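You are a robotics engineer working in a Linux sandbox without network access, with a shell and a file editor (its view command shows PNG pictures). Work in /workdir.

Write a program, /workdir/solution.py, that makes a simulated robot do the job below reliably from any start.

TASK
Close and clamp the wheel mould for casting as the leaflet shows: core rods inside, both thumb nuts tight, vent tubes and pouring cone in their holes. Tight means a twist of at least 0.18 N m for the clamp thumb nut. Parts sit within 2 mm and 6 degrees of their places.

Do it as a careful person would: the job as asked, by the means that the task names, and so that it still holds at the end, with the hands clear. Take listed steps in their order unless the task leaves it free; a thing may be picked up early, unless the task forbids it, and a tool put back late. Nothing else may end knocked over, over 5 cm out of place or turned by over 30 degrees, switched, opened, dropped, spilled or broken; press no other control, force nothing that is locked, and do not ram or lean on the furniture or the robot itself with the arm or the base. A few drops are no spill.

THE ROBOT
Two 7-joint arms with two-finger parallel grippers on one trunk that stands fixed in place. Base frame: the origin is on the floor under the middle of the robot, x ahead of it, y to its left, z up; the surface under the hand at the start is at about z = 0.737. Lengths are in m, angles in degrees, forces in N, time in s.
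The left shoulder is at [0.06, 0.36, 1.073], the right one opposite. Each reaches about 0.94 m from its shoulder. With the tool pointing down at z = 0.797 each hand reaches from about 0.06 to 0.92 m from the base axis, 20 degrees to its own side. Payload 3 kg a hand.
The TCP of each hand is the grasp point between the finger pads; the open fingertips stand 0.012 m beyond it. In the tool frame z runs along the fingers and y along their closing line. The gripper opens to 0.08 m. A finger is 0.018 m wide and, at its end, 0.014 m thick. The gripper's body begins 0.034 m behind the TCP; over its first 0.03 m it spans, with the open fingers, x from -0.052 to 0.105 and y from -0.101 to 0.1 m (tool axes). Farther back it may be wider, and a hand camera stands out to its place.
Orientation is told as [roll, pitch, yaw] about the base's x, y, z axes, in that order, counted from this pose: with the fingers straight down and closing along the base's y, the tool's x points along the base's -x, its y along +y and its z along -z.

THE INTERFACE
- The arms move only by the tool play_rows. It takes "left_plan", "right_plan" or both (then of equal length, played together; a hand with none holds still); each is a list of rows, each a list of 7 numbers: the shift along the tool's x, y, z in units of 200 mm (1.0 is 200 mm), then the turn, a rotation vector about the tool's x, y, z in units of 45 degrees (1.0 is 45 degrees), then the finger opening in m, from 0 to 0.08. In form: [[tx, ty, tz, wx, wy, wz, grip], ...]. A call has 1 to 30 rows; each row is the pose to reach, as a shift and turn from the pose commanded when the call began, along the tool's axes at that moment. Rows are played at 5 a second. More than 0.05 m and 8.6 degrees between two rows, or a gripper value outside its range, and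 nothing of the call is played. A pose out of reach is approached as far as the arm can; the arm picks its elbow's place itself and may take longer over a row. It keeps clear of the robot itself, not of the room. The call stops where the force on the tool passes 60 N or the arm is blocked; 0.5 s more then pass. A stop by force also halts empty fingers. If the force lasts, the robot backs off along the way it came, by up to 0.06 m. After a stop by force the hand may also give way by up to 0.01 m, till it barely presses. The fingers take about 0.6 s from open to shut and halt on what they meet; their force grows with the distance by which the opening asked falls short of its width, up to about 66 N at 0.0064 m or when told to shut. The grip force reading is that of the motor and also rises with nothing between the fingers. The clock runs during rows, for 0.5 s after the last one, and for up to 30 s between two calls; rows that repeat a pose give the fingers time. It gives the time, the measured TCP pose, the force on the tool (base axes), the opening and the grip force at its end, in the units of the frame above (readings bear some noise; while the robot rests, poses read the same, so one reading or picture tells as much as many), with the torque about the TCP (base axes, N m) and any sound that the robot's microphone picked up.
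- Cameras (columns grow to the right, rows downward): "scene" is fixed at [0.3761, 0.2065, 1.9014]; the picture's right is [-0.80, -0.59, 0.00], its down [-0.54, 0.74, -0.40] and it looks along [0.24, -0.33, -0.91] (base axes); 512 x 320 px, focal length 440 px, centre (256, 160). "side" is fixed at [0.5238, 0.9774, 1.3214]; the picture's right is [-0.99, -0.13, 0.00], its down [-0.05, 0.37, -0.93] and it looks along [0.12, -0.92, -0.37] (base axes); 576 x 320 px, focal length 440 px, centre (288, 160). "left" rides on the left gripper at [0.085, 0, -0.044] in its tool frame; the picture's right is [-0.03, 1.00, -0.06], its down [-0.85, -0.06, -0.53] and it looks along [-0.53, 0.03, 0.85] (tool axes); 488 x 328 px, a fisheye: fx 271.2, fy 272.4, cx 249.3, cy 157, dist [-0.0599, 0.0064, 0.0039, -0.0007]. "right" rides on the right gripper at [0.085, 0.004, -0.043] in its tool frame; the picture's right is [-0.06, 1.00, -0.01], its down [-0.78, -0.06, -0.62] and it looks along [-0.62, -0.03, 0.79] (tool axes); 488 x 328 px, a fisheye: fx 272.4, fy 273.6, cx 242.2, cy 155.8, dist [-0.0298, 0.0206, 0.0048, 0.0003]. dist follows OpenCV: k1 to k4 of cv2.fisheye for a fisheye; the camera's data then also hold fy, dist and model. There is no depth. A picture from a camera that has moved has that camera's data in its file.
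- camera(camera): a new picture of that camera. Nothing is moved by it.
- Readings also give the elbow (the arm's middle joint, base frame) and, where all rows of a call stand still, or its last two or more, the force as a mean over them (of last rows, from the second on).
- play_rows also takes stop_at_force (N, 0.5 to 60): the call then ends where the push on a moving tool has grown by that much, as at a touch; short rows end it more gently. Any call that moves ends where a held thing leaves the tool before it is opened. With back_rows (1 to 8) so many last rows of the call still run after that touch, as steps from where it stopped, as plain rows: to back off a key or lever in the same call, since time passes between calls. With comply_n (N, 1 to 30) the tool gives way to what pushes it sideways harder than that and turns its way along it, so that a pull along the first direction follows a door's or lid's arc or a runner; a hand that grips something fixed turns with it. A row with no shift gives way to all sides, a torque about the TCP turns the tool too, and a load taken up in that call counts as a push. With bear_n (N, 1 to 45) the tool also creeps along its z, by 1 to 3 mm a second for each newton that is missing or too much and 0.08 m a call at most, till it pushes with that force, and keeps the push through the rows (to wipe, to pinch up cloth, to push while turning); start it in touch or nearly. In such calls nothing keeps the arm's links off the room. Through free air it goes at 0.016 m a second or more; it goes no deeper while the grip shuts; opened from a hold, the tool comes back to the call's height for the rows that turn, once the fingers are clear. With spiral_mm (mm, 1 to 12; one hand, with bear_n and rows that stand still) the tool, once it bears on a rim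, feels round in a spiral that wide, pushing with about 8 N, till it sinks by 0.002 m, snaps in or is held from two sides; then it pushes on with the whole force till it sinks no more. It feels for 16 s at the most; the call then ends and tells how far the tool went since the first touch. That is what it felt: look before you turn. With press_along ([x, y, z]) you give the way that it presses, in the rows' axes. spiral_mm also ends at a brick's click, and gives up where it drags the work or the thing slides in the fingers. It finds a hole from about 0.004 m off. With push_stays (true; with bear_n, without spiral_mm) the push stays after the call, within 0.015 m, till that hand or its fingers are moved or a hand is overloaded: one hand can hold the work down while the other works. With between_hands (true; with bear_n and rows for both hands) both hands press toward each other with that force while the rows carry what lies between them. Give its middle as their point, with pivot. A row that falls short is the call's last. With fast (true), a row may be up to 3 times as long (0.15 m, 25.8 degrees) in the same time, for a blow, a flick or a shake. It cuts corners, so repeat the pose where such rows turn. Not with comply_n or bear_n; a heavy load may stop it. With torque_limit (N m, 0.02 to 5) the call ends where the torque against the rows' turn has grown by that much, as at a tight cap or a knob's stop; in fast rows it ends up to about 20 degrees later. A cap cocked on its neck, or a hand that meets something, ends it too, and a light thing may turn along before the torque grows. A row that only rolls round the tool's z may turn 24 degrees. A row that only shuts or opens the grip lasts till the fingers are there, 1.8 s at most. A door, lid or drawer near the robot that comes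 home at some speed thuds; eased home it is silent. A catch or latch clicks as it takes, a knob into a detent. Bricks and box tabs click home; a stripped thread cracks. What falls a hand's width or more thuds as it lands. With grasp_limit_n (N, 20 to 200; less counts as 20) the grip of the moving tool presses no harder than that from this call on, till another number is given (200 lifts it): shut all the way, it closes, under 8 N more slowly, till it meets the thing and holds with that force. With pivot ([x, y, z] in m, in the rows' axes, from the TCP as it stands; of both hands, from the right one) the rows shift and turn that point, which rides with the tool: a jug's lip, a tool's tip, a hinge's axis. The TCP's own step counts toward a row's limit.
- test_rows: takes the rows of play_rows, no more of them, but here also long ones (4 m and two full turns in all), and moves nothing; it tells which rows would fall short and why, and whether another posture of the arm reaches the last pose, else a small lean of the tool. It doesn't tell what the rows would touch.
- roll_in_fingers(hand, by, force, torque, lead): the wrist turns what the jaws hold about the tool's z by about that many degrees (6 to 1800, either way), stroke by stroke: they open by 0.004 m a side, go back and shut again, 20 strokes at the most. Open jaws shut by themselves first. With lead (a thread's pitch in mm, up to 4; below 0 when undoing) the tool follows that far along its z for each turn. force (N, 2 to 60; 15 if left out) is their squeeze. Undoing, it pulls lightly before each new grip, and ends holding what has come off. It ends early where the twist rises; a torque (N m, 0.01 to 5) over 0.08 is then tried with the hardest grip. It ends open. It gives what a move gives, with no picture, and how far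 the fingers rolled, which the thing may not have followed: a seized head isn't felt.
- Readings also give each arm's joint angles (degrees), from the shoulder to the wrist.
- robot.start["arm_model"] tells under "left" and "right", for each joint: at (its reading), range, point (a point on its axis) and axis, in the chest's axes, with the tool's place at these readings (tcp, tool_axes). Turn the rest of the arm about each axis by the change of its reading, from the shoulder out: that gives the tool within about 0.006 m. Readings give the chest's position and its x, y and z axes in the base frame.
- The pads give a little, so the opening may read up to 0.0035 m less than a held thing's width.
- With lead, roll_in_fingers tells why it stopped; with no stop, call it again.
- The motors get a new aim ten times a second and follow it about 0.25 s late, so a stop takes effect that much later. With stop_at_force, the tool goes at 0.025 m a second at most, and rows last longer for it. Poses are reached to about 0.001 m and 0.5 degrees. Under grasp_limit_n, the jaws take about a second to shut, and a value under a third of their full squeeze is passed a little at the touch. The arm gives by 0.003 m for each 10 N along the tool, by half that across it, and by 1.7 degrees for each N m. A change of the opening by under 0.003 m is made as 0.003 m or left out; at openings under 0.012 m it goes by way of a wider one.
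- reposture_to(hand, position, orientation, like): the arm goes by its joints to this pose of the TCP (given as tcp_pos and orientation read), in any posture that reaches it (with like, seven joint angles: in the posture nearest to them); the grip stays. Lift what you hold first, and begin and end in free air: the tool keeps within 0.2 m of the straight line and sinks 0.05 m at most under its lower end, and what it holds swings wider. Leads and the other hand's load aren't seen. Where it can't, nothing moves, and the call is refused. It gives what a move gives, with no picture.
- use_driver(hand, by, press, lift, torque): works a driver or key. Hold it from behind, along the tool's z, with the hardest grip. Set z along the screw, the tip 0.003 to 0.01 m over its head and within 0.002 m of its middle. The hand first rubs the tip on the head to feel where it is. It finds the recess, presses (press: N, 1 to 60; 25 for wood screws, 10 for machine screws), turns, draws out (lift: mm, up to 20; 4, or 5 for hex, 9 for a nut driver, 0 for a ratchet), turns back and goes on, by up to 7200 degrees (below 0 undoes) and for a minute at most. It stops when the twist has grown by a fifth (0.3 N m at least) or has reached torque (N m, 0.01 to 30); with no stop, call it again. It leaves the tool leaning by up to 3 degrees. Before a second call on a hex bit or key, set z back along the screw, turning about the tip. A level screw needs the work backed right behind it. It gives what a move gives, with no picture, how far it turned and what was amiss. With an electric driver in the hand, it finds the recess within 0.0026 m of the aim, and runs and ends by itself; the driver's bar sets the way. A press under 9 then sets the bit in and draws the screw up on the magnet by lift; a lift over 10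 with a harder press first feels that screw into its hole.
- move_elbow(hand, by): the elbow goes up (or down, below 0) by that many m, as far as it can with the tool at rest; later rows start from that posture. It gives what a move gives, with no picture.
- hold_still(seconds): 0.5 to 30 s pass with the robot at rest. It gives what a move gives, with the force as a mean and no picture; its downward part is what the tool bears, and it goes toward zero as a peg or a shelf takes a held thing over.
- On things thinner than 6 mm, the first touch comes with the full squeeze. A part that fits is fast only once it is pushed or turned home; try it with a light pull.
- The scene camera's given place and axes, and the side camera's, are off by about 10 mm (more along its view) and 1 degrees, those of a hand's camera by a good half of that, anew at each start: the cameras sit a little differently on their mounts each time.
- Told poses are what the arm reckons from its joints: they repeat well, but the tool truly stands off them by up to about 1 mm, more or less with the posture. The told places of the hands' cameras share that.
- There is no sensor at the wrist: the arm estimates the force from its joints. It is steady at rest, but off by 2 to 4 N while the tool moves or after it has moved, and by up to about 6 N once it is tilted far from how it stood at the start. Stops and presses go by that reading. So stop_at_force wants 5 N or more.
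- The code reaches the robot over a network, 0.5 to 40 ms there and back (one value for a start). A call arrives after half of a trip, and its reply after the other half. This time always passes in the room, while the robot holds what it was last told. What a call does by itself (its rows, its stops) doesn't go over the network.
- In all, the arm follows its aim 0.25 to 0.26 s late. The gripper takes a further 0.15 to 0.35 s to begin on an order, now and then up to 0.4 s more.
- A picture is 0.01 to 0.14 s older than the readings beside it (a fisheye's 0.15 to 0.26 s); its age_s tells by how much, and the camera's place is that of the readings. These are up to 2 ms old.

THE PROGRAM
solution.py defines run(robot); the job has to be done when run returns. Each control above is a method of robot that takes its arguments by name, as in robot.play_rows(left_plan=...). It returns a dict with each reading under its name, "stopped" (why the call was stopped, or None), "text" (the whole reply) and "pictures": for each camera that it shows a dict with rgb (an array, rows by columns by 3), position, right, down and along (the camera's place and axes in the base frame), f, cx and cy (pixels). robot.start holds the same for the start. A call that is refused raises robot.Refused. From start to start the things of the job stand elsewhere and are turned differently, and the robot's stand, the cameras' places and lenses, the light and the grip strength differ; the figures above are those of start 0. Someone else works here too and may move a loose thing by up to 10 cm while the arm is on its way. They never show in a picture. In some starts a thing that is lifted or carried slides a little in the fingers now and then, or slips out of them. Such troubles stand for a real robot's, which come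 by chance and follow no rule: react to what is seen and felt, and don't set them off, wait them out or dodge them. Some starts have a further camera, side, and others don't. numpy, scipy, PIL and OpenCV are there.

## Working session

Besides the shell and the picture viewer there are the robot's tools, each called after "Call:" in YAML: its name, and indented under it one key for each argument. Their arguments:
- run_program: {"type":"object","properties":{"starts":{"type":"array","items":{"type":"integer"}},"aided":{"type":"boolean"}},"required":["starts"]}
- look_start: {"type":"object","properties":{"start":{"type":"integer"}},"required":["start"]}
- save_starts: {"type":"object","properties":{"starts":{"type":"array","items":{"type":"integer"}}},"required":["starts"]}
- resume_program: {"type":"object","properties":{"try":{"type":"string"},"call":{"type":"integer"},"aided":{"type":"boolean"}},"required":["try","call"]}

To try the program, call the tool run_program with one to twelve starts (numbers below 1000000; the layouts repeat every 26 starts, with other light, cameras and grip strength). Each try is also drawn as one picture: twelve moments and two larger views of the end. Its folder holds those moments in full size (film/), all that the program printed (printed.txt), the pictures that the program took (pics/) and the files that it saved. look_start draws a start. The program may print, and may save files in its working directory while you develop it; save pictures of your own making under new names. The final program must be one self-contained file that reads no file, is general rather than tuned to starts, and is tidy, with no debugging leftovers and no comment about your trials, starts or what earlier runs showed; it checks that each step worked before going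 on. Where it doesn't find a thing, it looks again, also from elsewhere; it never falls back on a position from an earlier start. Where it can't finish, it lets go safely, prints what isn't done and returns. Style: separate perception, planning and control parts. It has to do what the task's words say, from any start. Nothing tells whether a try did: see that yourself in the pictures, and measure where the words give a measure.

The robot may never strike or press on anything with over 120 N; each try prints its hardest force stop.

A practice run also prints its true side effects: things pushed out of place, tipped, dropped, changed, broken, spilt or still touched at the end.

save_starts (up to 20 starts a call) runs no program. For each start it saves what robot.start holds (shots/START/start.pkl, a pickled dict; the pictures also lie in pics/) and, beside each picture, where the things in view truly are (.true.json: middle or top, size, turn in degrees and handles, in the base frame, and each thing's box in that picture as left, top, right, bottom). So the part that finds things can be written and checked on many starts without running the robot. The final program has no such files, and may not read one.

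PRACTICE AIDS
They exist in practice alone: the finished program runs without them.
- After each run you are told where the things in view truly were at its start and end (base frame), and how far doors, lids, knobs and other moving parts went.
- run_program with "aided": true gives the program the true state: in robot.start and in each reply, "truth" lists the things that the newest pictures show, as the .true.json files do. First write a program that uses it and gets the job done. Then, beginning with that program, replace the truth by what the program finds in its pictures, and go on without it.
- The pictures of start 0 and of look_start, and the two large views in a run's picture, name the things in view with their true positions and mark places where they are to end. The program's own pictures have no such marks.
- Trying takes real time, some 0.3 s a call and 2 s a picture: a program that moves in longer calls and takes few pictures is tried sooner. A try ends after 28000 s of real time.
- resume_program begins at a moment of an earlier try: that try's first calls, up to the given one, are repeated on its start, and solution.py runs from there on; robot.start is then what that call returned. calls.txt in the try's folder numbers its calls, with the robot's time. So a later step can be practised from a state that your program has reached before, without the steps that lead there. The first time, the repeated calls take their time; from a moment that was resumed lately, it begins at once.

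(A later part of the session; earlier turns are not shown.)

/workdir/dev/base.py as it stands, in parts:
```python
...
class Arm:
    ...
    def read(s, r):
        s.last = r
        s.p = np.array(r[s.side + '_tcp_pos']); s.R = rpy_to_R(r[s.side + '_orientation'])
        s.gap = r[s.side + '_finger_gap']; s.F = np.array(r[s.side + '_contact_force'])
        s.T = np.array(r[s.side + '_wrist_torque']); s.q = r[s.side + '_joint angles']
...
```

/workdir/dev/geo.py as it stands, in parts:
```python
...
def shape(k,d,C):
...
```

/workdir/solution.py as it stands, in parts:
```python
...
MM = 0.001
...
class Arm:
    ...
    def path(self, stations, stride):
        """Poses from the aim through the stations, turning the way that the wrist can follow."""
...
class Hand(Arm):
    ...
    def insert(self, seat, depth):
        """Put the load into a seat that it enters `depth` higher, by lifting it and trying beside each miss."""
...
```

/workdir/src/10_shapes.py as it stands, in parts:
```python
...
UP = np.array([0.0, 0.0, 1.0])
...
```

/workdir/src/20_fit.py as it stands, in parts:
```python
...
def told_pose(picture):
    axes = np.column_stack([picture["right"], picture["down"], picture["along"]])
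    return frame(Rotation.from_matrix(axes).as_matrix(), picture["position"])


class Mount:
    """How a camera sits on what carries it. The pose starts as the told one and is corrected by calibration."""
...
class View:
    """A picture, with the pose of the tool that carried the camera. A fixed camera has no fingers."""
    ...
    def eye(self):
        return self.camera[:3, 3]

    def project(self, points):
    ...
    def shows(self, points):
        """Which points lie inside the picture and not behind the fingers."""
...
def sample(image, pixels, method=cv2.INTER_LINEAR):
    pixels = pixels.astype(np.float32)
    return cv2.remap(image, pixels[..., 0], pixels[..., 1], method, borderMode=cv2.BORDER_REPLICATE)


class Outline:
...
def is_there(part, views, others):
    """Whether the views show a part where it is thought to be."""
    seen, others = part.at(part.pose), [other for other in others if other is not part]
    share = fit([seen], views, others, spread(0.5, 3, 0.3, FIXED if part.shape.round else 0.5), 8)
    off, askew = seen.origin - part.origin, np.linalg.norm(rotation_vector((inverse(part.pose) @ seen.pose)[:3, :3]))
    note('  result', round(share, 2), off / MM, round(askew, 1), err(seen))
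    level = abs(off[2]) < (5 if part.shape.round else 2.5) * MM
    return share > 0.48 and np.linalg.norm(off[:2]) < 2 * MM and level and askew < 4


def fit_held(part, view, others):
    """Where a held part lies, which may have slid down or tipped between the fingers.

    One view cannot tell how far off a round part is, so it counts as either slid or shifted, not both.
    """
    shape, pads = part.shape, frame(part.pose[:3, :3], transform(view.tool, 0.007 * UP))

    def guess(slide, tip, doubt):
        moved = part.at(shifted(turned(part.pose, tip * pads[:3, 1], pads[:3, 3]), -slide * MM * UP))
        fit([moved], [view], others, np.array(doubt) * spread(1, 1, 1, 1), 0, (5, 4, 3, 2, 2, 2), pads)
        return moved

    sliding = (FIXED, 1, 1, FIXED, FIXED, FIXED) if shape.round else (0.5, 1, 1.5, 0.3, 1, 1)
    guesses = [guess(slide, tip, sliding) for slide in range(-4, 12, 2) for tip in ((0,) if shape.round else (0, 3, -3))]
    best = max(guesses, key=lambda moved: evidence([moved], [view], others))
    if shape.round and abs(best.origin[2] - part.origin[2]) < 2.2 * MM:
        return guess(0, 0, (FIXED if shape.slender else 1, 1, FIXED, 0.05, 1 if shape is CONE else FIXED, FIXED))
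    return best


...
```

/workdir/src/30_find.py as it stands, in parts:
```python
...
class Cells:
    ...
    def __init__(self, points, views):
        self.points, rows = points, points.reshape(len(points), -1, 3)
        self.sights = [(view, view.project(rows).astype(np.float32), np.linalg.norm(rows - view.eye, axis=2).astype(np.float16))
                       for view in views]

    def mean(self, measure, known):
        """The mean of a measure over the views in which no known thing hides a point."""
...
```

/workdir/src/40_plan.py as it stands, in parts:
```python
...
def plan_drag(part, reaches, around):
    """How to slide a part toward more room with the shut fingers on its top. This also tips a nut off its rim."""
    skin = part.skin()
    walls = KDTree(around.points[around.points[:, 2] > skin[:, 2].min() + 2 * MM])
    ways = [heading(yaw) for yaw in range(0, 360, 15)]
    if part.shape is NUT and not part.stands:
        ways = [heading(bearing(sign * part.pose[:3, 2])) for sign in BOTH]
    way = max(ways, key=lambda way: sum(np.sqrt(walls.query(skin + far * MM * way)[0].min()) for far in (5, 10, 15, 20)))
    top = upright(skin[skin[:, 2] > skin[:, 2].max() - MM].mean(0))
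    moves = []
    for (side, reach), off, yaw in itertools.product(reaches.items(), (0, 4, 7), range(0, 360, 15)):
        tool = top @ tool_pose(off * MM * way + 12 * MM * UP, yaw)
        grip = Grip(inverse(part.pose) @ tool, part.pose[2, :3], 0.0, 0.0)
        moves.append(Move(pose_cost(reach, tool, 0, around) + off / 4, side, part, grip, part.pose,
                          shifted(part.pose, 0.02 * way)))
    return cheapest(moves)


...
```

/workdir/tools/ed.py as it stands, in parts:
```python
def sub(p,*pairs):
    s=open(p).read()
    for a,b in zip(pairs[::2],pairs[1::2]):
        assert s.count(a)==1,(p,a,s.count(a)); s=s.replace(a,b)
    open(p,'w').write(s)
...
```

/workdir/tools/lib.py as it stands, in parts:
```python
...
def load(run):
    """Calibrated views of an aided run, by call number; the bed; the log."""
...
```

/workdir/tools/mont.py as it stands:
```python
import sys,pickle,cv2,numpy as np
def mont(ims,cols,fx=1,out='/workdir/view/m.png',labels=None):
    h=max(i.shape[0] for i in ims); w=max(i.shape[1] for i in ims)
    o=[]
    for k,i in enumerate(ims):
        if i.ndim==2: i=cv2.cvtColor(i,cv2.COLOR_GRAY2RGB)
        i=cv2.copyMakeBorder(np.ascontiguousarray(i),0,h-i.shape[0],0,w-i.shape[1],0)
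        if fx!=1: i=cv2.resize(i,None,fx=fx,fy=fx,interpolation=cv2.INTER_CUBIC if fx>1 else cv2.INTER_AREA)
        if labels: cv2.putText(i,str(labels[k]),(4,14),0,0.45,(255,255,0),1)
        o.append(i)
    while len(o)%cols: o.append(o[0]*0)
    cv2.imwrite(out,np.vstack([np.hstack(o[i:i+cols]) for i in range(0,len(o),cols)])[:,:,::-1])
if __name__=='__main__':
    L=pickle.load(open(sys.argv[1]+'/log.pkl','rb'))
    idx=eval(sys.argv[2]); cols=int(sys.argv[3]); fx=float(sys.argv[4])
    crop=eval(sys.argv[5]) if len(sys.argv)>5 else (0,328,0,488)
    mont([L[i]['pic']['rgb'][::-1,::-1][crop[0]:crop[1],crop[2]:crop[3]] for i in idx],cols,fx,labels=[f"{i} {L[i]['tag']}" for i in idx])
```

```bash
cd /workdir && python3 - <<'E'
import sys; sys.path.insert(0,'tools')
from ed import *
sub('src/20_fit.py',
'''    """Whether the views show a part where it is thought to be."""''',
'''    """Whether the views show a part where it is thought to be. The bright top of a round one may look too low."""''',
'''    level = abs(off[2]) < (5 if part.shape.round else 2.5) * MM
    return share > 0.48 and np.linalg.norm(off[:2]) < 2 * MM and level and askew < 4
''','''    low, high = (-7, 5) if part.shape.round else (-2.5, 2.5)
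    return share > 0.48 and np.linalg.norm(off[:2]) < 2 * MM and low < off[2] / MM < high and askew < 4
''',
'''    guesses = [guess(slide, tip, sliding) for slide in range(-4, 12, 2) for tip in ((0,) if shape.round else (0, 3, -3))]
''','''    tips = (0,) if shape.round else (0, 3, -3)
    guesses = [guess(slide, tip, sliding) for slide in range(-4, 12, 2) for tip in tips]
''')
sub('src/30_find.py',
'''        self.sights = [(view, view.project(rows).astype(np.float32), np.linalg.norm(rows - view.eye, axis=2).astype(np.float16))
                       for view in views]
''','''        self.sights = [(view, np.float32(view.project(rows)), np.float16(np.linalg.norm(rows - view.eye, axis=2)))
                       for view in views]
''')
sub('src/40_plan.py',
'''    way = max(ways, key=lambda way: sum(np.sqrt(walls.query(skin + far * MM * way)[0].min()) for far in (5, 10, 15, 20)))
''','''    room = [sum(np.sqrt(walls.query(skin + far * MM * way)[0].min()) for far in (5, 10, 15, 20)) for way in ways]
    way = ways[np.argmax(room)]
''')
E
cat > tools/lint.py <<'E'
import ast,sys,re
src=open('/workdir/solution.py').read(); t=ast.parse(src)
for i,l in enumerate(src.split('\n'),1):
    if len(l)>120 or l!=l.rstrip(): print('line',i,len(l))
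for f in ast.walk(t):
    if isinstance(f,ast.FunctionDef):
        st={n.id for n in ast.walk(f) if isinstance(n,ast.Name) and isinstance(n.ctx,ast.Store)}|{a.arg for a in f.args.args}
        ld={n.id for n in ast.walk(f) if isinstance(n,ast.Name) and isinstance(n.ctx,ast.Load)}
        u=st-ld-{'_','self'}
        if u: print(f.name,u)
names=[n.name for n in ast.walk(t) if isinstance(n,(ast.FunctionDef,ast.ClassDef))]+[n.id for n in ast.walk(t) if isinstance(n,ast.Name) and isinstance(n.ctx,ast.Store) and n.id.isupper()]+[n.attr for n in ast.walk(t) if isinstance(n,ast.Attribute) and isinstance(n.ctx,ast.Store)]+[a.asname or a.name for n in ast.walk(t) if isinstance(n,(ast.Import,ast.ImportFrom)) for a in n.names]
for n in set(names):
    if len(re.findall(r'\b'+n+r'\b',src))<2: print('unused',n)
print(re.findall(r'.*(?:note\(|open\(|truth|err\(|print\(|pickle|sleep).*',src))
E
./build.sh final && python3 tools/lint.py
```

```text
1818 solution.py
unused __len__
['            print(f"Setback: {setback}.")', '    print(f"Not done: {\', \'.join(left)}." if left else "The mould is closed and clamped, with its tubes and cone in.")']
```

Call:
run_program:
  starts: [416,417,418,419,420,421,422,423,424,425,428,431]
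  aided: false

```text
start 416: the program ran to its end; ended at 1373 s after 759 calls; force stops 0; side effects: none; picture: runs/032_start416/film.png
truly, at the start (base frame, m): pink mould half middle [0.632, -0.336, 0.755], turned 61.0 degrees; blue mould half middle [0.667, 0.073, 0.754], turned 80.0 degrees; pressure plate middle [0.785, -0.173, 0.749], turned 68.0 degrees; brass core rod middle [0.806, 0.086, 0.759], turned -110.0 degrees; vent tube middle [0.79, -0.002, 0.771], turned -100.0 degrees; brass core rod middle [0.797, 0.022, 0.759], turned -65.0 degrees; vent tube middle [0.803, -0.053, 0.773], turned -98.0 degrees; pouring cone middle [0.851, -0.293, 0.767], turned 4.0 degrees; clamp thumb nut middle [0.733, -0.339, 0.752], turned 90.0 degrees; clamp thumb nut middle [0.797, -0.461, 0.752], turned 130.0 degrees; clamp bed middle [0.685, -0.145, 0.774], turned -98.0 degrees; teal project board middle [0.727, -0.151, 0.749], turned -98.0 degrees
truly, at the end (base frame, m): pink mould half middle [0.683, -0.144, 0.765], turned 81.0 degrees; blue mould half middle [0.684, -0.145, 0.78], turned 81.0 degrees; pressure plate middle [0.683, -0.145, 0.792], turned 81.0 degrees; brass core rod middle [0.687, -0.122, 0.772], turned -89.0 degrees; vent tube middle [0.689, -0.172, 0.805], turned -100.0 degrees; brass core rod middle [0.68, -0.167, 0.772], turned -76.0 degrees; vent tube middle [0.677, -0.118, 0.805], turned -90.0 degrees; pouring cone middle [0.683, -0.145, 0.801], turned 78.0 degrees; clamp thumb nut middle [0.693, -0.084, 0.803], turned -10.0 degrees; clamp thumb nut middle [0.673, -0.206, 0.802], turned 144.0 degrees
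Setback: there is no room to take the core rod.
Setback: there is no room to take the core rod.
Setback: the blue mould half is not where it was.
The mould is closed and clamped, with its tubes and cone in.

start 417: the program ran to its end; ended at 1274 s after 766 calls; force stops 0; side effects: none; picture: runs/032_start417/film.png
truly, at the start (base frame, m): pink mould half middle [0.623, -0.046, 0.751], turned 101.0 degrees; blue mould half middle [0.559, 0.358, 0.75], turned -107.0 degrees; pressure plate middle [0.711, 0.125, 0.745], turned -86.0 degrees; brass core rod middle [0.71, 0.377, 0.757], turned -13.0 degrees; vent tube middle [0.717, 0.293, 0.769], turned -118.0 degrees; brass core rod middle [0.714, 0.335, 0.757], turned 72.0 degrees; vent tube middle [0.721, 0.252, 0.769], turned 61.0 degrees; pouring cone middle [0.676, -0.02, 0.763], turned 54.0 degrees; clamp thumb nut middle [0.774, 0.008, 0.748], turned 156.0 degrees; clamp thumb nut middle [0.658, -0.17, 0.748], turned 85.0 degrees; clamp bed middle [0.627, 0.137, 0.77], turned -85.0 degrees; teal project board middle [0.669, 0.14, 0.745], turned -85.0 degrees; mould leaflet middle [0.936, 0.188, 0.866], turned -83.0 degrees
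truly, at the end (base frame, m): pink mould half middle [0.619, 0.135, 0.761], turned 92.0 degrees; blue mould half middle [0.62, 0.135, 0.776], turned 92.0 degrees; pressure plate middle [0.62, 0.135, 0.788], turned -87.0 degrees; brass core rod middle [0.62, 0.113, 0.767], turned -42.0 degrees; vent tube middle [0.608, 0.16, 0.801], turned -167.0 degrees; brass core rod middle [0.618, 0.158, 0.767], turned 78.0 degrees; vent tube middle [0.631, 0.11, 0.8], turned 22.0 degrees; pouring cone middle [0.62, 0.135, 0.796], turned 58.0 degrees; clamp thumb nut middle [0.622, 0.074, 0.798], turned 143.0 degrees; clamp thumb nut middle [0.617, 0.197, 0.798], turned 83.0 degrees
Setback: the pressure plate slipped out of the fingers.
The mould is closed and clamped, with its tubes and cone in.

start 418: the program ran to its end; ended at 1178 s after 687 calls; force stops 0; side effects: none; picture: runs/032_start418/film.png
truly, at the start (base frame, m): pink mould half middle [0.646, 0.283, 0.76], turned -13.0 degrees; blue mould half middle [0.644, -0.128, 0.758], turned -151.0 degrees; pressure plate middle [0.749, 0.059, 0.754], turned 94.0 degrees; brass core rod middle [0.735, 0.297, 0.766], turned -98.0 degrees; vent tube middle [0.715, 0.231, 0.776], turned 119.0 degrees; brass core rod middle [0.737, 0.255, 0.766], turned -3.0 degrees; vent tube middle [0.739, 0.171, 0.777], turned -149.0 degrees; pouring cone middle [0.811, 0.082, 0.771], turned -40.0 degrees; clamp thumb nut middle [0.785, -0.07, 0.756], turned 86.0 degrees; clamp thumb nut middle [0.7, -0.203, 0.756], turned -44.0 degrees; clamp bed middle [0.64, 0.06, 0.778], turned -88.0 degrees; teal project board middle [0.682, 0.061, 0.753], turned -88.0 degrees
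truly, at the end (base frame, m): pink mould half middle [0.646, 0.058, 0.769], turned -90.0 degrees; blue mould half middle [0.646, 0.058, 0.784], turned -90.0 degrees; pressure plate middle [0.645, 0.058, 0.796], turned 91.0 degrees; vent tube middle [0.636, 0.083, 0.809], turned 71.0 degrees; vent tube middle [0.657, 0.033, 0.809], turned 165.0 degrees; pouring cone middle [0.646, 0.058, 0.805], turned -72.0 degrees; clamp thumb nut middle [0.646, -0.003, 0.807], turned -167.0 degrees; clamp thumb nut middle [0.645, 0.12, 0.807], turned -66.0 degrees
The mould is closed and clamped, with its tubes and cone in.

start 419: the program ran to its end; ended at 1216 s after 703 calls; force stops 0; side effects: none; picture: runs/032_start419/film.png
truly, at the start (base frame, m): pink mould half middle [0.606, 0.299, 0.759], turned -6.0 degrees; blue mould half middle [0.605, -0.117, 0.757], turned 64.0 degrees; pressure plate middle [0.737, 0.054, 0.753], turned 82.0 degrees; brass core rod middle [0.702, 0.332, 0.763], turned 73.0 degrees; vent tube middle [0.704, 0.244, 0.776], turned 13.0 degrees; brass core rod middle [0.723, 0.279, 0.765], turned 151.0 degrees; vent tube middle [0.723, 0.191, 0.778], turned 54.0 degrees; pouring cone middle [0.648, -0.044, 0.771], turned 165.0 degrees; clamp thumb nut middle [0.778, -0.01, 0.755], turned -96.0 degrees; clamp thumb nut middle [0.765, -0.163, 0.755], turned 101.0 degrees; clamp bed middle [0.615, 0.078, 0.778], turned -90.0 degrees; teal project board middle [0.659, 0.078, 0.752], turned -90.0 degrees
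truly, at the end (base frame, m): pink mould half middle [0.613, 0.078, 0.769], turned -90.0 degrees; blue mould half middle [0.613, 0.078, 0.785], turned 90.0 degrees; pressure plate middle [0.613, 0.078, 0.797], turned 90.0 degrees; brass core rod middle [0.613, 0.102, 0.776], turned 34.0 degrees; vent tube middle [0.602, 0.104, 0.811], turned -32.0 degrees; brass core rod middle [0.613, 0.054, 0.776], turned 104.0 degrees; vent tube middle [0.624, 0.051, 0.811], turned 7.0 degrees; pouring cone middle [0.613, 0.078, 0.806], turned 175.0 degrees; clamp thumb nut middle [0.612, 0.014, 0.808], turned 35.0 degrees; clamp thumb nut middle [0.613, 0.143, 0.808], turned 111.0 degrees
Setback: the core rod slipped out of the fingers.
The mould is closed and clamped, with its tubes and cone in.

start 420: the program ran to its end; ended at 1131 s after 674 calls; force stops 0; side effects: none; picture: runs/032_start420/film.png
truly, at the start (base frame, m): pink mould half middle [0.637, 0.218, 0.759], turned -19.0 degrees; blue mould half middle [0.72, -0.157, 0.757], turned 62.0 degrees; pressure plate middle [0.792, 0.045, 0.752], turned -86.0 degrees; brass core rod middle [0.777, 0.301, 0.765], turned -51.0 degrees; vent tube middle [0.788, 0.214, 0.777], turned 170.0 degrees; brass core rod middle [0.782, 0.258, 0.765], turned 88.0 degrees; vent tube middle [0.793, 0.171, 0.777], turned 88.0 degrees; pouring cone middle [0.792, -0.082, 0.771], turned 92.0 degrees; clamp thumb nut middle [0.878, -0.079, 0.755], turned 40.0 degrees; clamp thumb nut middle [0.782, -0.278, 0.755], turned -76.0 degrees; clamp bed middle [0.7, 0.047, 0.778], turned -83.0 degrees; teal project board middle [0.743, 0.052, 0.752], turned -83.0 degrees
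truly, at the end (base frame, m): pink mould half middle [0.699, 0.045, 0.769], turned -85.0 degrees; blue mould half middle [0.7, 0.044, 0.784], turned 95.0 degrees; pressure plate middle [0.699, 0.044, 0.797], turned -85.0 degrees; vent tube middle [0.687, 0.07, 0.81], turned 129.0 degrees; vent tube middle [0.713, 0.019, 0.81], turned 55.0 degrees; pouring cone middle [0.7, 0.044, 0.806], turned 132.0 degrees; clamp thumb nut middle [0.704, -0.02, 0.808], turned 170.0 degrees; clamp thumb nut middle [0.694, 0.109, 0.808], turned -37.0 degrees
The mould is closed and clamped, with its tubes and cone in.

start 421: the program ran to its end; ended at 1168 s after 724 calls; force stops 0; side effects: none; picture: runs/032_start421/film.png
truly, at the start (base frame, m): pink mould half middle [0.628, 0.182, 0.763], turned -100.0 degrees; blue mould half middle [0.666, -0.218, 0.761], turned 16.0 degrees; pressure plate middle [0.785, -0.068, 0.757], turned 104.0 degrees; brass core rod middle [0.747, 0.175, 0.767], turned 57.0 degrees; vent tube middle [0.754, 0.093, 0.779], turned 60.0 degrees; brass core rod middle [0.775, 0.128, 0.769], turned -71.0 degrees; vent tube middle [0.776, 0.044, 0.78], turned 9.0 degrees; pouring cone middle [0.811, -0.169, 0.774], turned -2.0 degrees; clamp thumb nut middle [0.762, -0.249, 0.759], turned 50.0 degrees; clamp thumb nut middle [0.83, -0.304, 0.759], turned -79.0 degrees; clamp bed middle [0.675, -0.064, 0.781], turned -89.0 degrees; teal project board middle [0.717, -0.064, 0.756], turned -89.0 degrees
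truly, at the end (base frame, m): pink mould half middle [0.677, -0.061, 0.772], turned -91.0 degrees; blue mould half middle [0.677, -0.061, 0.787], turned 89.0 degrees; pressure plate middle [0.676, -0.062, 0.799], turned 89.0 degrees; brass core rod middle [0.676, -0.084, 0.779], turned 6.0 degrees; vent tube middle [0.667, -0.036, 0.812], turned 30.0 degrees; brass core rod middle [0.677, -0.039, 0.779], turned -59.0 degrees; vent tube middle [0.686, -0.087, 0.812], turned -22.0 degrees; pouring cone middle [0.677, -0.061, 0.808], turned 38.0 degrees; clamp thumb nut middle [0.677, 0.0, 0.81], turned 123.0 degrees; clamp thumb nut middle [0.675, -0.123, 0.81], turned 141.0 degrees
The mould is closed and clamped, with its tubes and cone in.

start 422: the program ran to its end; ended at 1229 s after 697 calls; force stops 0; side effects: none; picture: runs/032_start422/film.png
truly, at the start (base frame, m): pink mould half middle [0.574, 0.235, 0.763], turned -125.0 degrees; blue mould half middle [0.611, -0.143, 0.761], turned -61.0 degrees; pressure plate middle [0.68, 0.005, 0.756], turned -84.0 degrees; brass core rod middle [0.691, 0.264, 0.769], turned -172.0 degrees; vent tube middle [0.696, 0.175, 0.781], turned -94.0 degrees; brass core rod middle [0.673, 0.208, 0.767], turned -154.0 degrees; vent tube middle [0.699, 0.13, 0.781], turned 61.0 degrees; pouring cone middle [0.663, 0.145, 0.775], turned 98.0 degrees; clamp thumb nut middle [0.765, -0.183, 0.759], turned -110.0 degrees; clamp thumb nut middle [0.595, -0.308, 0.759], turned -63.0 degrees; clamp bed middle [0.598, 0.01, 0.782], turned -86.0 degrees; teal project board middle [0.642, 0.012, 0.755], turned -86.0 degrees; mould leaflet middle [0.915, 0.047, 0.876], turned -88.0 degrees
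truly, at the end (base frame, m): pink mould half middle [0.599, 0.013, 0.772], turned 89.0 degrees; blue mould half middle [0.599, 0.012, 0.788], turned -90.0 degrees; pressure plate middle [0.598, 0.012, 0.801], turned -90.0 degrees; vent tube middle [0.588, 0.039, 0.815], turned -179.0 degrees; vent tube middle [0.61, -0.014, 0.815], turned 19.0 degrees; pouring cone middle [0.599, 0.013, 0.81], turned 84.0 degrees; clamp thumb nut middle [0.598, -0.053, 0.812], turned 1.0 degrees; clamp thumb nut middle [0.599, 0.078, 0.812], turned -51.0 degrees
The mould is closed and clamped, with its tubes and cone in.

start 423: the program ran to its end; ended at 1119 s after 674 calls; force stops 0; side effects: none; picture: runs/032_start423/film.png
truly, at the start (base frame, m): pink mould half middle [0.657, -0.107, 0.768], turned 68.0 degrees; blue mould half middle [0.642, 0.269, 0.766], turned 87.0 degrees; pressure plate middle [0.716, 0.074, 0.762], turned 80.0 degrees; brass core rod middle [0.719, 0.293, 0.772], turned -4.0 degrees; vent tube middle [0.707, 0.214, 0.784], turned -24.0 degrees; brass core rod middle [0.737, 0.257, 0.774], turned 136.0 degrees; vent tube middle [0.735, 0.171, 0.786], turned -26.0 degrees; pouring cone middle [0.703, 0.18, 0.78], turned 10.0 degrees; clamp thumb nut middle [0.773, -0.1, 0.764], turned -24.0 degrees; clamp thumb nut middle [0.682, -0.261, 0.764], turned 53.0 degrees; clamp bed middle [0.627, 0.063, 0.787], turned -91.0 degrees; teal project board middle [0.67, 0.062, 0.761], turned -91.0 degrees
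truly, at the end (base frame, m): pink mould half middle [0.627, 0.064, 0.778], turned 87.0 degrees; blue mould half middle [0.627, 0.064, 0.793], turned 87.0 degrees; pressure plate middle [0.626, 0.063, 0.806], turned 87.0 degrees; brass core rod middle [0.626, 0.041, 0.785], turned -33.0 degrees; vent tube middle [0.618, 0.09, 0.819], turned -13.0 degrees; vent tube middle [0.636, 0.037, 0.818], turned -87.0 degrees; pouring cone middle [0.627, 0.063, 0.814], turned 0.0 degrees; clamp thumb nut middle [0.623, 0.0, 0.816], turned -73.0 degrees; clamp thumb nut middle [0.63, 0.127, 0.816], turned -120.0 degrees
The mould is closed and clamped, with its tubes and cone in.

start 424: the program ran to its end; ended at 1258 s after 751 calls; force stops 0; side effects: none; picture: runs/032_start424/film.png
truly, at the start (base frame, m): pink mould half middle [0.603, 0.232, 0.756], turned -126.0 degrees; blue mould half middle [0.699, -0.066, 0.754], turned 140.0 degrees; pressure plate middle [0.789, 0.095, 0.75], turned -90.0 degrees; brass core rod middle [0.726, 0.342, 0.76], turned 77.0 degrees; vent tube middle [0.761, 0.267, 0.774], turned 90.0 degrees; brass core rod middle [0.755, 0.31, 0.762], turned -89.0 degrees; vent tube middle [0.768, 0.223, 0.774], turned -115.0 degrees; pouring cone middle [0.77, -0.024, 0.768], turned -91.0 degrees; clamp thumb nut middle [0.854, -0.086, 0.752], turned -143.0 degrees; clamp thumb nut middle [0.752, -0.196, 0.752], turned 61.0 degrees; clamp bed middle [0.678, 0.098, 0.775], turned -82.0 degrees; teal project board middle [0.721, 0.104, 0.749], turned -82.0 degrees
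truly, at the end (base frame, m): pink mould half middle [0.677, 0.098, 0.766], turned 95.0 degrees; blue mould half middle [0.677, 0.098, 0.781], turned 95.0 degrees; pressure plate middle [0.677, 0.097, 0.794], turned -85.0 degrees; brass core rod middle [0.675, 0.121, 0.773], turned 55.0 degrees; vent tube middle [0.689, 0.072, 0.807], turned 45.0 degrees; brass core rod middle [0.678, 0.074, 0.773], turned -108.0 degrees; vent tube middle [0.663, 0.123, 0.807], turned -163.0 degrees; pouring cone middle [0.677, 0.097, 0.803], turned -49.0 degrees; clamp thumb nut middle [0.672, 0.161, 0.805], turned 38.0 degrees; clamp thumb nut middle [0.682, 0.034, 0.805], turned -5.0 degrees
Setback: the thumb nut is not where it was.
The mould is closed and clamped, with its tubes and cone in.

start 425: the program ran to its end; ended at 1178 s after 719 calls; force stops 0; side effects: none; picture: runs/032_start425/film.png
truly, at the start (base frame, m): pink mould half middle [0.659, 0.113, 0.766], turned 102.0 degrees; blue mould half middle [0.614, -0.202, 0.764], turned -81.0 degrees; pressure plate middle [0.777, -0.073, 0.759], turned 85.0 degrees; brass core rod middle [0.818, 0.156, 0.772], turned -8.0 degrees; vent tube middle [0.8, 0.072, 0.784], turned -45.0 degrees; brass core rod middle [0.794, 0.126, 0.77], turned 105.0 degrees; vent tube middle [0.791, 0.03, 0.784], turned 84.0 degrees; pouring cone middle [0.8, -0.187, 0.777], turned 172.0 degrees; clamp thumb nut middle [0.716, -0.278, 0.762], turned 9.0 degrees; clamp thumb nut middle [0.641, -0.318, 0.762], turned 58.0 degrees; clamp bed middle [0.665, -0.054, 0.784], turned -102.0 degrees; teal project board middle [0.707, -0.063, 0.759], turned -102.0 degrees
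truly, at the end (base frame, m): pink mould half middle [0.666, -0.057, 0.775], turned 76.0 degrees; blue mould half middle [0.666, -0.058, 0.791], turned -104.0 degrees; pressure plate middle [0.665, -0.057, 0.803], turned 76.0 degrees; brass core rod middle [0.671, -0.035, 0.782], turned -29.0 degrees; vent tube middle [0.662, -0.031, 0.816], turned -73.0 degrees; brass core rod middle [0.66, -0.08, 0.782], turned 80.0 degrees; vent tube middle [0.67, -0.086, 0.816], turned 18.0 degrees; pouring cone middle [0.665, -0.058, 0.812], turned -143.0 degrees; clamp thumb nut middle [0.65, -0.118, 0.813], turned 142.0 degrees; clamp thumb nut middle [0.681, 0.004, 0.814], turned 126.0 degrees
The mould is closed and clamped, with its tubes and cone in.

start 428: the program ran to its end; ended at 1205 s after 706 calls; force stops 0; side effects: none; picture: runs/032_start428/film.png
truly, at the start (base frame, m): pink mould half middle [0.653, -0.157, 0.758], turned 23.0 degrees; blue mould half middle [0.684, 0.208, 0.756], turned -70.0 degrees; pressure plate middle [0.757, -0.011, 0.751], turned 83.0 degrees; brass core rod middle [0.782, 0.254, 0.762], turned -150.0 degrees; vent tube middle [0.779, 0.137, 0.776], turned -92.0 degrees; brass core rod middle [0.782, 0.182, 0.764], turned -156.0 degrees; vent tube middle [0.775, 0.093, 0.776], turned -66.0 degrees; pouring cone middle [0.8, -0.239, 0.77], turned 140.0 degrees; clamp thumb nut middle [0.819, 0.072, 0.754], turned -43.0 degrees; clamp thumb nut middle [0.703, -0.332, 0.754], turned -117.0 degrees; clamp bed middle [0.658, -0.012, 0.777], turned -94.0 degrees; teal project board middle [0.702, -0.016, 0.75], turned -94.0 degrees; mould leaflet middle [0.977, -0.005, 0.871], turned -95.0 degrees
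truly, at the end (base frame, m): pink mould half middle [0.659, -0.01, 0.768], turned 84.0 degrees; blue mould half middle [0.659, -0.01, 0.784], turned -96.0 degrees; pressure plate middle [0.658, -0.01, 0.796], turned 84.0 degrees; brass core rod middle [0.656, -0.034, 0.775], turned 177.0 degrees; vent tube middle [0.667, -0.038, 0.81], turned -132.0 degrees; brass core rod middle [0.661, 0.013, 0.775], turned -169.0 degrees; vent tube middle [0.651, 0.017, 0.81], turned -106.0 degrees; pouring cone middle [0.659, -0.011, 0.805], turned -175.0 degrees; clamp thumb nut middle [0.651, -0.075, 0.807], turned 44.0 degrees; clamp thumb nut middle [0.665, 0.055, 0.807], turned -136.0 degrees
Setback: the thumb nut is not where it was.
The mould is closed and clamped, with its tubes and cone in.

start 431: the program ran to its end; ended at 1199 s after 722 calls; force stops 0; side effects: none; picture: runs/032_start431/film.png
truly, at the start (base frame, m): pink mould half middle [0.691, 0.133, 0.767], turned -162.0 degrees; blue mould half middle [0.639, -0.219, 0.765], turned -8.0 degrees; pressure plate middle [0.753, -0.077, 0.76], turned -91.0 degrees; brass core rod middle [0.772, 0.159, 0.771], turned -70.0 degrees; vent tube middle [0.787, 0.082, 0.784], turned 42.0 degrees; brass core rod middle [0.793, 0.123, 0.772], turned 136.0 degrees; vent tube middle [0.78, 0.041, 0.784], turned -95.0 degrees; pouring cone middle [0.797, -0.19, 0.778], turned -47.0 degrees; clamp thumb nut middle [0.717, -0.251, 0.763], turned 138.0 degrees; clamp thumb nut middle [0.663, -0.289, 0.763], turned 10.0 degrees; clamp bed middle [0.662, -0.049, 0.785], turned -99.0 degrees; teal project board middle [0.704, -0.056, 0.76], turned -99.0 degrees; mould leaflet middle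 [0.973, -0.086, 0.881], turned -101.0 degrees
truly, at the end (base frame, m): pink mould half middle [0.663, -0.054, 0.776], turned 80.0 degrees; blue mould half middle [0.663, -0.054, 0.791], turned 80.0 degrees; pressure plate middle [0.662, -0.054, 0.803], turned -100.0 degrees; brass core rod middle [0.659, -0.076, 0.783], turned -115.0 degrees; vent tube middle [0.657, -0.028, 0.816], turned 9.0 degrees; brass core rod middle [0.667, -0.032, 0.783], turned 125.0 degrees; vent tube middle [0.669, -0.081, 0.816], turned -141.0 degrees; pouring cone middle [0.663, -0.054, 0.811], turned 2.0 degrees; clamp thumb nut middle [0.652, -0.114, 0.813], turned -16.0 degrees; clamp thumb nut middle [0.673, 0.007, 0.813], turned 141.0 degrees
The mould is closed and clamped, with its tubes and cone in.
```

```bash
cd /workdir; cp solution.py final_032.py; cat tools/verify.py; ls runs/032_start416 runs/032_start416/film; ls runs/032_start416/pics | wc -l; sed -n '60,200p' runs/032_start416/calls.txt | cut -c1-200
```

```text
"""The last view before the blue half goes on, and the last view of all, of each run."""
exec(open('/workdir/tools/lib.py').read())
import re
A,B,N=[],[],[]
for d in sorted(glob.glob(sys.argv[1])):
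    run='%d_%s'%(int(d[5:8]),d.split('start')[1]); V,bed,L=views_of(run); txt=open(d+'/notes.txt').read()
    b=int(re.findall(r'===== blue[^\n]*\n(?:   \[[^\n]*\n)*\[(\d+) t=\d+\]   mould',txt)[-1])
    for k,out in ((max(k for k in V if k<=b),A),(max(V),B)):
        v=V[k]; x,y=v.project(bed.origin+.04*UP).astype(int); out.append(np.pad(v.image.astype('u1'),((75,75),(110,110),(0,0)))[y:y+150,x:x+220][::-1,::-1])
    N.append(run)
ims=sum(((A[i:i+6]+[A[0]*0]*6)[:6]+(B[i:i+6]+[A[0]*0]*6)[:6] for i in range(0,len(A),6)),[]); lab=sum(((N[i:i+6]+['']*6)[:6]*2 for i in range(0,len(A),6)),[])
mont(ims,6,1,labels=lab)
runs/032_start416:
calls.txt
film
film.png
pics
printed.txt
solution.py

runs/032_start416/film:
00_0s.png
01_38s.png
02_81s.png
03_154s.png
04_220s.png
05_321s.png
06_465s.png
07_659s.png
08_903s.png
09_1055s.png
10_1233s.png
11_1373s.png
336
60 150.5 s camera
61 152.8 s play_rows
62 152.8 s camera
63 154.2 s play_rows
64 156.5 s play_rows
65 156.6 s camera
66 158.2 s play_rows
67 159.9 s play_rows
68 160.6 s play_rows
69 160.6 s camera
70 162.6 s play_rows
71 164.8 s play_rows
72 168.1 s play_rows
73 168.1 s camera
74 170.5 s play_rows
75 172.1 s play_rows
76 173.6 s play_rows
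77 175.1 s play_rows
78 176.7 s play_rows
79 178.2 s play_rows
80 180.2 s play_rows
81 181.5 s play_rows
82 183.6 s play_rows
83 186.0 s play_rows
84 186.0 s camera
85 191.0 s play_rows
86 195.6 s play_rows
87 195.6 s camera
88 197.6 s play_rows
89 197.6 s camera
90 201.3 s play_rows
91 201.3 s camera
92 203.7 s play_rows
93 203.7 s camera
94 205.4 s play_rows
95 207.6 s play_rows
96 207.6 s camera
97 209.2 s play_rows
98 210.7 s play_rows
99 212.2 s play_rows
100 212.9 s play_rows
101 213.0 s camera
102 214.5 s play_rows
103 216.7 s play_rows
104 220.0 s play_rows
105 220.0 s camera
106 221.7 s play_rows
107 223.2 s play_rows
108 227.1 s play_rows
109 228.6 s play_rows
110 230.3 s play_rows
111 232.9 s play_rows
112 232.9 s camera
113 239.5 s play_rows
114 239.5 s camera
115 243.8 s play_rows
116 243.9 s camera
117 246.8 s play_rows
118 246.8 s camera
119 251.2 s play_rows
120 251.2 s camera
121 254.7 s play_rows
122 258.5 s play_rows
123 258.5 s camera
124 262.6 s play_rows
125 262.6 s camera
126 265.8 s play_rows
127 265.8 s camera
128 269.9 s play_rows
129 270.0 s camera
130 286.6 s play_rows
131 290.7 s play_rows
132 290.8 s camera
133 295.1 s play_rows
134 295.1 s camera
135 298.1 s play_rows
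136 298.1 s camera
137 302.2 s play_rows
138 302.2 s camera
139 305.8 s play_rows
140 309.5 s play_rows
141 309.5 s camera
142 313.9 s play_rows
143 313.9 s camera
144 317.0 s play_rows
145 317.1 s camera
146 321.4 s play_rows
147 321.4 s camera
148 322.3 s move_elbow
149 323.1 s move_elbow
150 323.9 s move_elbow
151 326.9 s play_rows
152 330.8 s play_rows
153 330.8 s camera
154 336.3 s play_rows
155 336.4 s camera
156 342.9 s play_rows
157 344.2 s play_rows
158 344.3 s camera
159 350.8 s play_rows
160 351.5 s play_rows
161 351.6 s camera
162 357.7 s play_rows
163 357.7 s camera
164 360.7 s play_rows
165 364.4 s play_rows
166 364.4 s camera
167 370.0 s play_rows
168 370.0 s camera
169 376.5 s play_rows
170 377.9 s play_rows
171 377.9 s camera
172 384.4 s play_rows
173 385.1 s play_rows
174 385.2 s camera
175 391.3 s play_rows
176 391.3 s camera
177 416.2 s play_rows
178 416.3 s camera
179 418.3 s play_rows
180 418.3 s camera
181 421.6 s play_rows
182 421.7 s camera
183 424.0 s play_rows
184 424.0 s camera
185 428.2 s play_rows
186 430.3 s play_rows
187 430.3 s camera
188 431.9 s play_rows
189 433.4 s play_rows
190 434.2 s play_rows
191 434.2 s camera
192 435.8 s play_rows
193 437.9 s play_rows
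194 441.2 s play_rows
195 441.2 s camera
196 442.9 s play_rows
197 444.5 s play_rows
198 447.9 s play_rows
199 449.4 s play_rows
200 451.4 s play_rows
```

View /workdir/runs/032_start416/film.png

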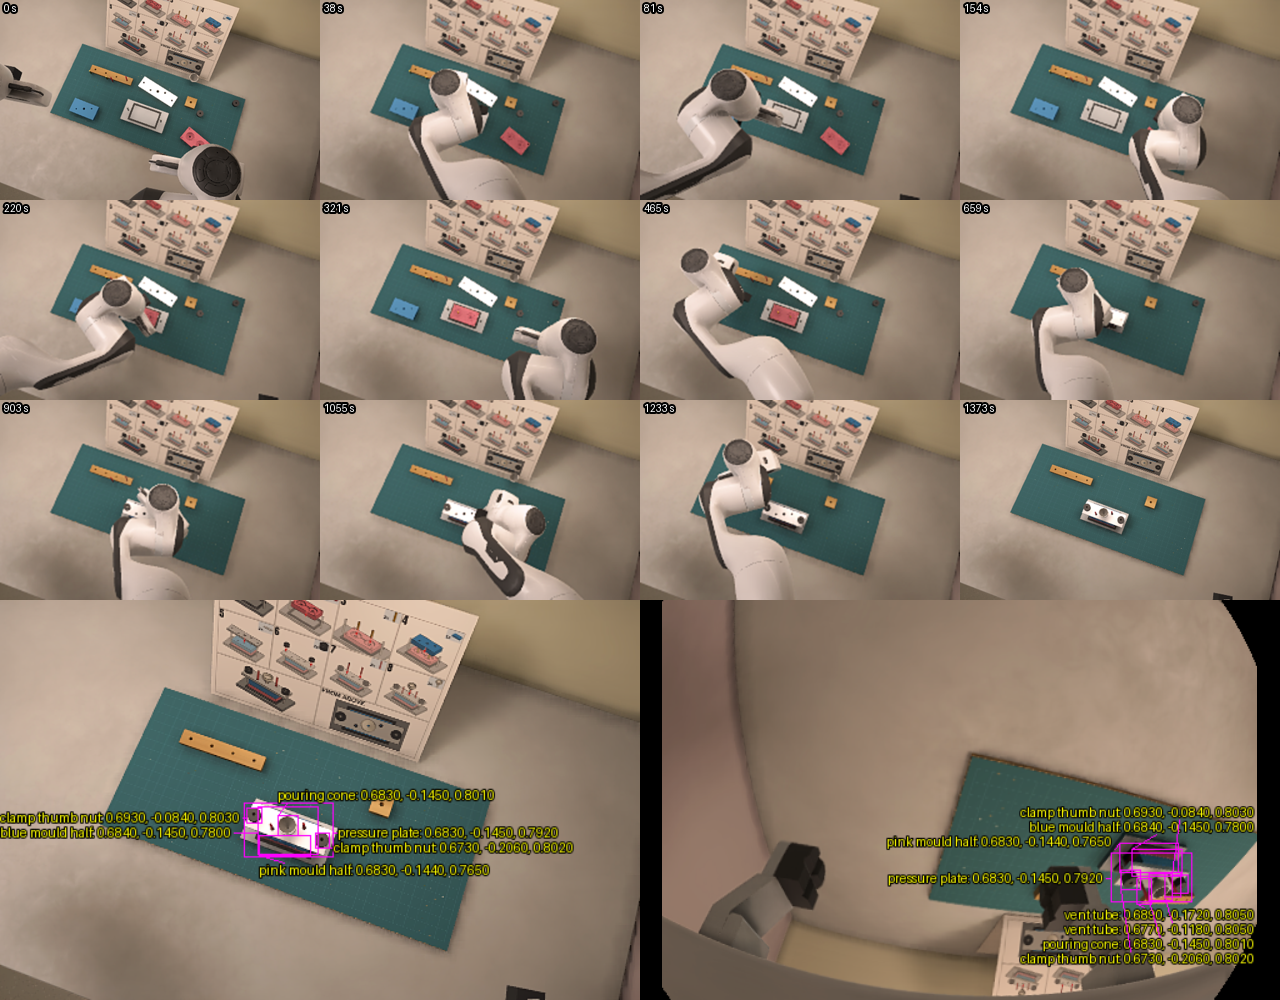

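```bash
cd /workdir && ls -t tools | head -60; cat tools/lib.py; ls runs/032_start416/pics | sed -n '60,130p' | grep png | tr '\n' ' '; cat runs/032_start416/pics/$(ls runs/032_start416/pics | grep json | sed -n 40p); ls shots | tr '\n' ' '
```

```text
lint.py
verify.py
gaps.py
tight.py
stats.py
drift.py
joints.py
lib.py
rerun.py
mkres.py
ed.py
hist.py
replay.py
slides.py
pics.py
mont.py
lay.py
truth.py
import os; os.environ.setdefault('OPENBLAS_NUM_THREADS','1')
import sys,glob,pickle,time
sys.path.insert(0,'/workdir/tools')
from mont import mont
for _f in sorted(glob.glob('/workdir/src/*.py')): exec(compile(open(_f).read(),_f,'exec'))
np.set_printoptions(precision=2,suppress=True,linewidth=170)
SH={'clamp bed':BED,'pink mould half':PINK_HALF,'blue mould half':BLUE_HALF,'pressure plate':PLATE,'clamp thumb nut':NUT,'pouring cone':CONE,'brass core rod':ROD,'vent tube':TUBE}
def true_parts(T):
    s=[t for t in T if t['name']=='teal project board'][0]['size'][0]/0.7*MM
    return [Part(SH[t['name']],upright(t['centre'][:2]+[t['foot_top_z'][0]],t['yaw']),s) for t in T if t['name'] in SH]
def draw(view,parts,others=None,fx=3,crop=None,flip=True):
    im=cv2.resize(view.image.clip(0,255).astype('u1'),None,fx=fx,fy=fx,interpolation=cv2.INTER_CUBIC); P=[]
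    for p in parts:
        for o in outlines([p],[view],parts if others is None else others):
            off,cl=o.trace(2*o.slack); off=off/o.slack; P.append(o.pixels)
            for a,g in zip(o.pixels,(abs(off)<1)&(cl>.15)): cv2.circle(im,tuple(np.int32((a*fx+(fx-1)/2)*16)),14,(255,255,0) if g else (255,0,255),-1,cv2.LINE_AA,4)
    if crop:
        c=(view.project(parts[0].middle)*fx).astype(int); w,h=crop
        x=int(np.clip(c[0]-w//2,0,im.shape[1]-w)); y=int(np.clip(c[1]-h//2,0,im.shape[0]-h)); im=im[y:y+h,x:x+w]
    return im[::-1,::-1] if flip else im
def true_scene(T):
    parts=true_parts(T); bed=[p for p in parts if p.shape is BED][0]; s=bed.size
    fwd=bed.pose[:3,1]*np.sign(bed.pose[0,1]); site=upright(bed.origin,bearing(fwd))
    sc=Scene(Mat(site@upright((45*s,0,0)),155*s,350*s)); sc.mould=[bed]; sc.loose=[p for p in parts if p is not bed]
    sc.fixtures=[Part(RACK,site@upright(np.array([109.5,182,0])*s,90),s),Part(STAND,site@upright(np.array([110,-150,0])*s),s)]
    return sc
from replay import load_views, load_log, Replay, Done
def note(*a): pass
def load(run):
    """Calibrated views of an aided run, by call number; the bed; the log."""
    R,arms,V=load_views(run,Arm); f=f'/workdir/cache/{run}.pkl'; os.makedirs('/workdir/cache',exist_ok=True)
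    if not os.path.exists(f):
        vs=list(V.values()); bed=[p for p in true_parts(vs[1].truth) if p.shape is BED][0] if vs[1].truth else find_bed(vs[0],Mat(upright(vs[0].tool[:3,3]+(.07,0,-.18)),.15,.35)); beds={}
        for some,sd in ((vs[1:8],.03),(vs[8:15],1e-5)):
            bed=bed.at(bed.pose); beds[some[0].side]=bed
            for k in range(7): calibrate(bed,some[:k+1],30,(8,6,4,3,2,2),sd)
            calibrate(bed,some,0,(2,2,2),sd)
        a,b=beds.values()
        pickle.dump(({s:x.mount.pose for s,x in arms.items()},a.origin-b.origin,a.pose,a.size,vs[8].side),open(f,'wb'))
    mounts,off,pose,size,second=pickle.load(open(f,'rb'))
    for s,a in arms.items(): a.mount.pose=mounts[s]
    for v in V.values():
        if v.side==second: v.tool=shifted(v.tool,off)
    return V,Part(BED,pose,size),R.L
def tparts(T,size): 
    out=[]
    for t in T:
        if t['name'] in SH:
            sh=SH[t['name']]; p=Part(sh,upright(t['centre'][:2]+[t['foot_top_z'][0]],t['yaw']),size); p.t=t; out.append(p)
    return out
def surveys(run):
    V,bed,L=load(run); ks=list(V); n=8 if int(run.split('_')[0])>=24 else 6
    return [[V[k] for k in ks[15:15+n]],[V[k] for k in ks[-n:]]],bed
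def truth_of(views):
    out=[]
    for v in views:
        for t in v.truth:
            if t['name'] in SH and not any(o['name']==t['name'] and np.linalg.norm(np.subtract(o['centre'],t['centre']))<.004 for o in out): out.append(t)
    return out
RUNS24=['24_%d'%s for s in (104,105,110,111,114,117,120,122,126,129)]
def views_of(run,calib=None):
    """Calibrated views by call number, from the run's calib.pkl or another run's."""
    R,arms,V=load_views(run,Arm); c=calib or run; a,_,b=str(c).partition('_'); d=glob.glob(f'/workdir/runs/{int(a):03d}_start{b or "*"}')[0]
    mounts,off,pose,size,second=pickle.load(open(d+'/calib.pkl' if os.path.exists(d+'/calib.pkl') else f'/workdir/cache/{c}.pkl','rb'))
    for s,a in arms.items(): a.mount.pose=mounts[s]
    for v in V.values():
        if v.side==second: v.tool=shifted(v.tool,off)
    return V,Part(BED,pose,size),R.L
def err(p): return p
069_right.png 072_right.png 074_right.png 076_right.png 078_right.png 082_right.png 086_right.png 091_right.png 104_right.png 108_left.png 110_left.png 112_left.png 114_left.png 118_left.png 123_left.png 128_left.png 136_left.png 138_left.png 140_left.png 143_left.png 145_left.png 148_right.png 151_right.png 153_right.png 155_right.png 159_left.png 161_left.png 163_left.png 166_left.png 169_right.png 171_right.png 173_right.png 176_right.png 182_left.png 184_left.png 188_left.png {"position": [0.6233, -0.0462, 0.8609], "right": [0.7528, 0.6572, 0.0354], "down": [0.5022, -0.6084, 0.6145], "along": [0.4253, -0.4449, -0.7881], "f": 259.8, "cx": 250.1, "cy": 162.5, "fy": 261.0, "dist": [-0.0136, 0.0236, 0.0004, -0.0005], "model": "fisheye", "age_s": 0.191}0 1 10 11 12 13 14 15 16 17 18 19 2 20 21 22 23 24 25 26 27 28 29 3 30 31 32 33 34 35 36 37 38 39 4 5 6 7 8 9 
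```

```bash
cd /workdir && cat > tools/verify2.py <<'E'
"""For runs of the final build: the last close view with the open pink half in the bed, and the last view of all."""
exec(open('/workdir/tools/lib.py').read())
import json
from PIL import Image
def view_of(f):
    p=json.load(open(f[:-3]+'json')); p['rgb']=np.array(Image.open(f).convert('RGB')); return View(p,Mount(told_pose(p)),np.eye(4))
if __name__=='__main__':
  A,B,N=[],[],[]
  for a in sys.argv[2:]:
    s,x,y,z=a.split(','); c=np.array([x,y,z],float); fs=sorted(glob.glob(f'runs/{sys.argv[1]}_start{s}/pics/*t.png'),key=lambda f:int(os.path.basename(f).split('_')[0]))
    last=None
    for f in fs:
        v=view_of(f); P=c+np.array([[0,dy,.009] for dy in np.linspace(-.035,.035,15)])
        if v.shows(P).all() and np.linalg.norm(v.eye-c)<.22:
            col=sample(v.image,v.project(P)[None])[0]
            if ((col[:,0]>1.3*col[:,1])&(col[:,0]>70)).mean()>.6: last=v
    for v,out in ((last,A),(view_of(fs[-1]),B)):
        px,py=v.project(c+.02*UP).astype(int); out.append(np.pad(v.image.astype('u1'),((75,75),(110,110),(0,0)))[py:py+150,px:px+220][::-1,::-1])
    N.append(s)
  ims=sum(((A[i:i+6]+[A[0]*0]*6)[:6]+(B[i:i+6]+[A[0]*0]*6)[:6] for i in range(0,len(A),6)),[]); lab=sum(((N[i:i+6]+['']*6)[:6]*2 for i in range(0,len(A),6)),[])
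  mont(ims,6,1,labels=lab)
E
python3 tools/verify2.py 032 416,.683,-.144,.765 417,.619,.135,.761 418,.646,.058,.769 419,.613,.078,.769 420,.699,.045,.769 421,.677,-.061,.772 422,.599,.013,.772 423,.627,.064,.778 424,.677,.098,.766 425,.666,-.057,.775 428,.659,-.01,.768 431,.663,-.054,.776; cp view/m.png view/v32.png
python3 - <<'E'
import sys; sys.path.insert(0,'/workdir/tools')
from mont import mont
from PIL import Image; import numpy as np
fs=['140_left','143_left','145_left','159_left']
mont([np.array(Image.open(f'/workdir/runs/032_start416/pics/{f}.png').convert('RGB'))[::-1,::-1] for f in fs],2,1.4,labels=fs)
E
```

```text
(no output)
```

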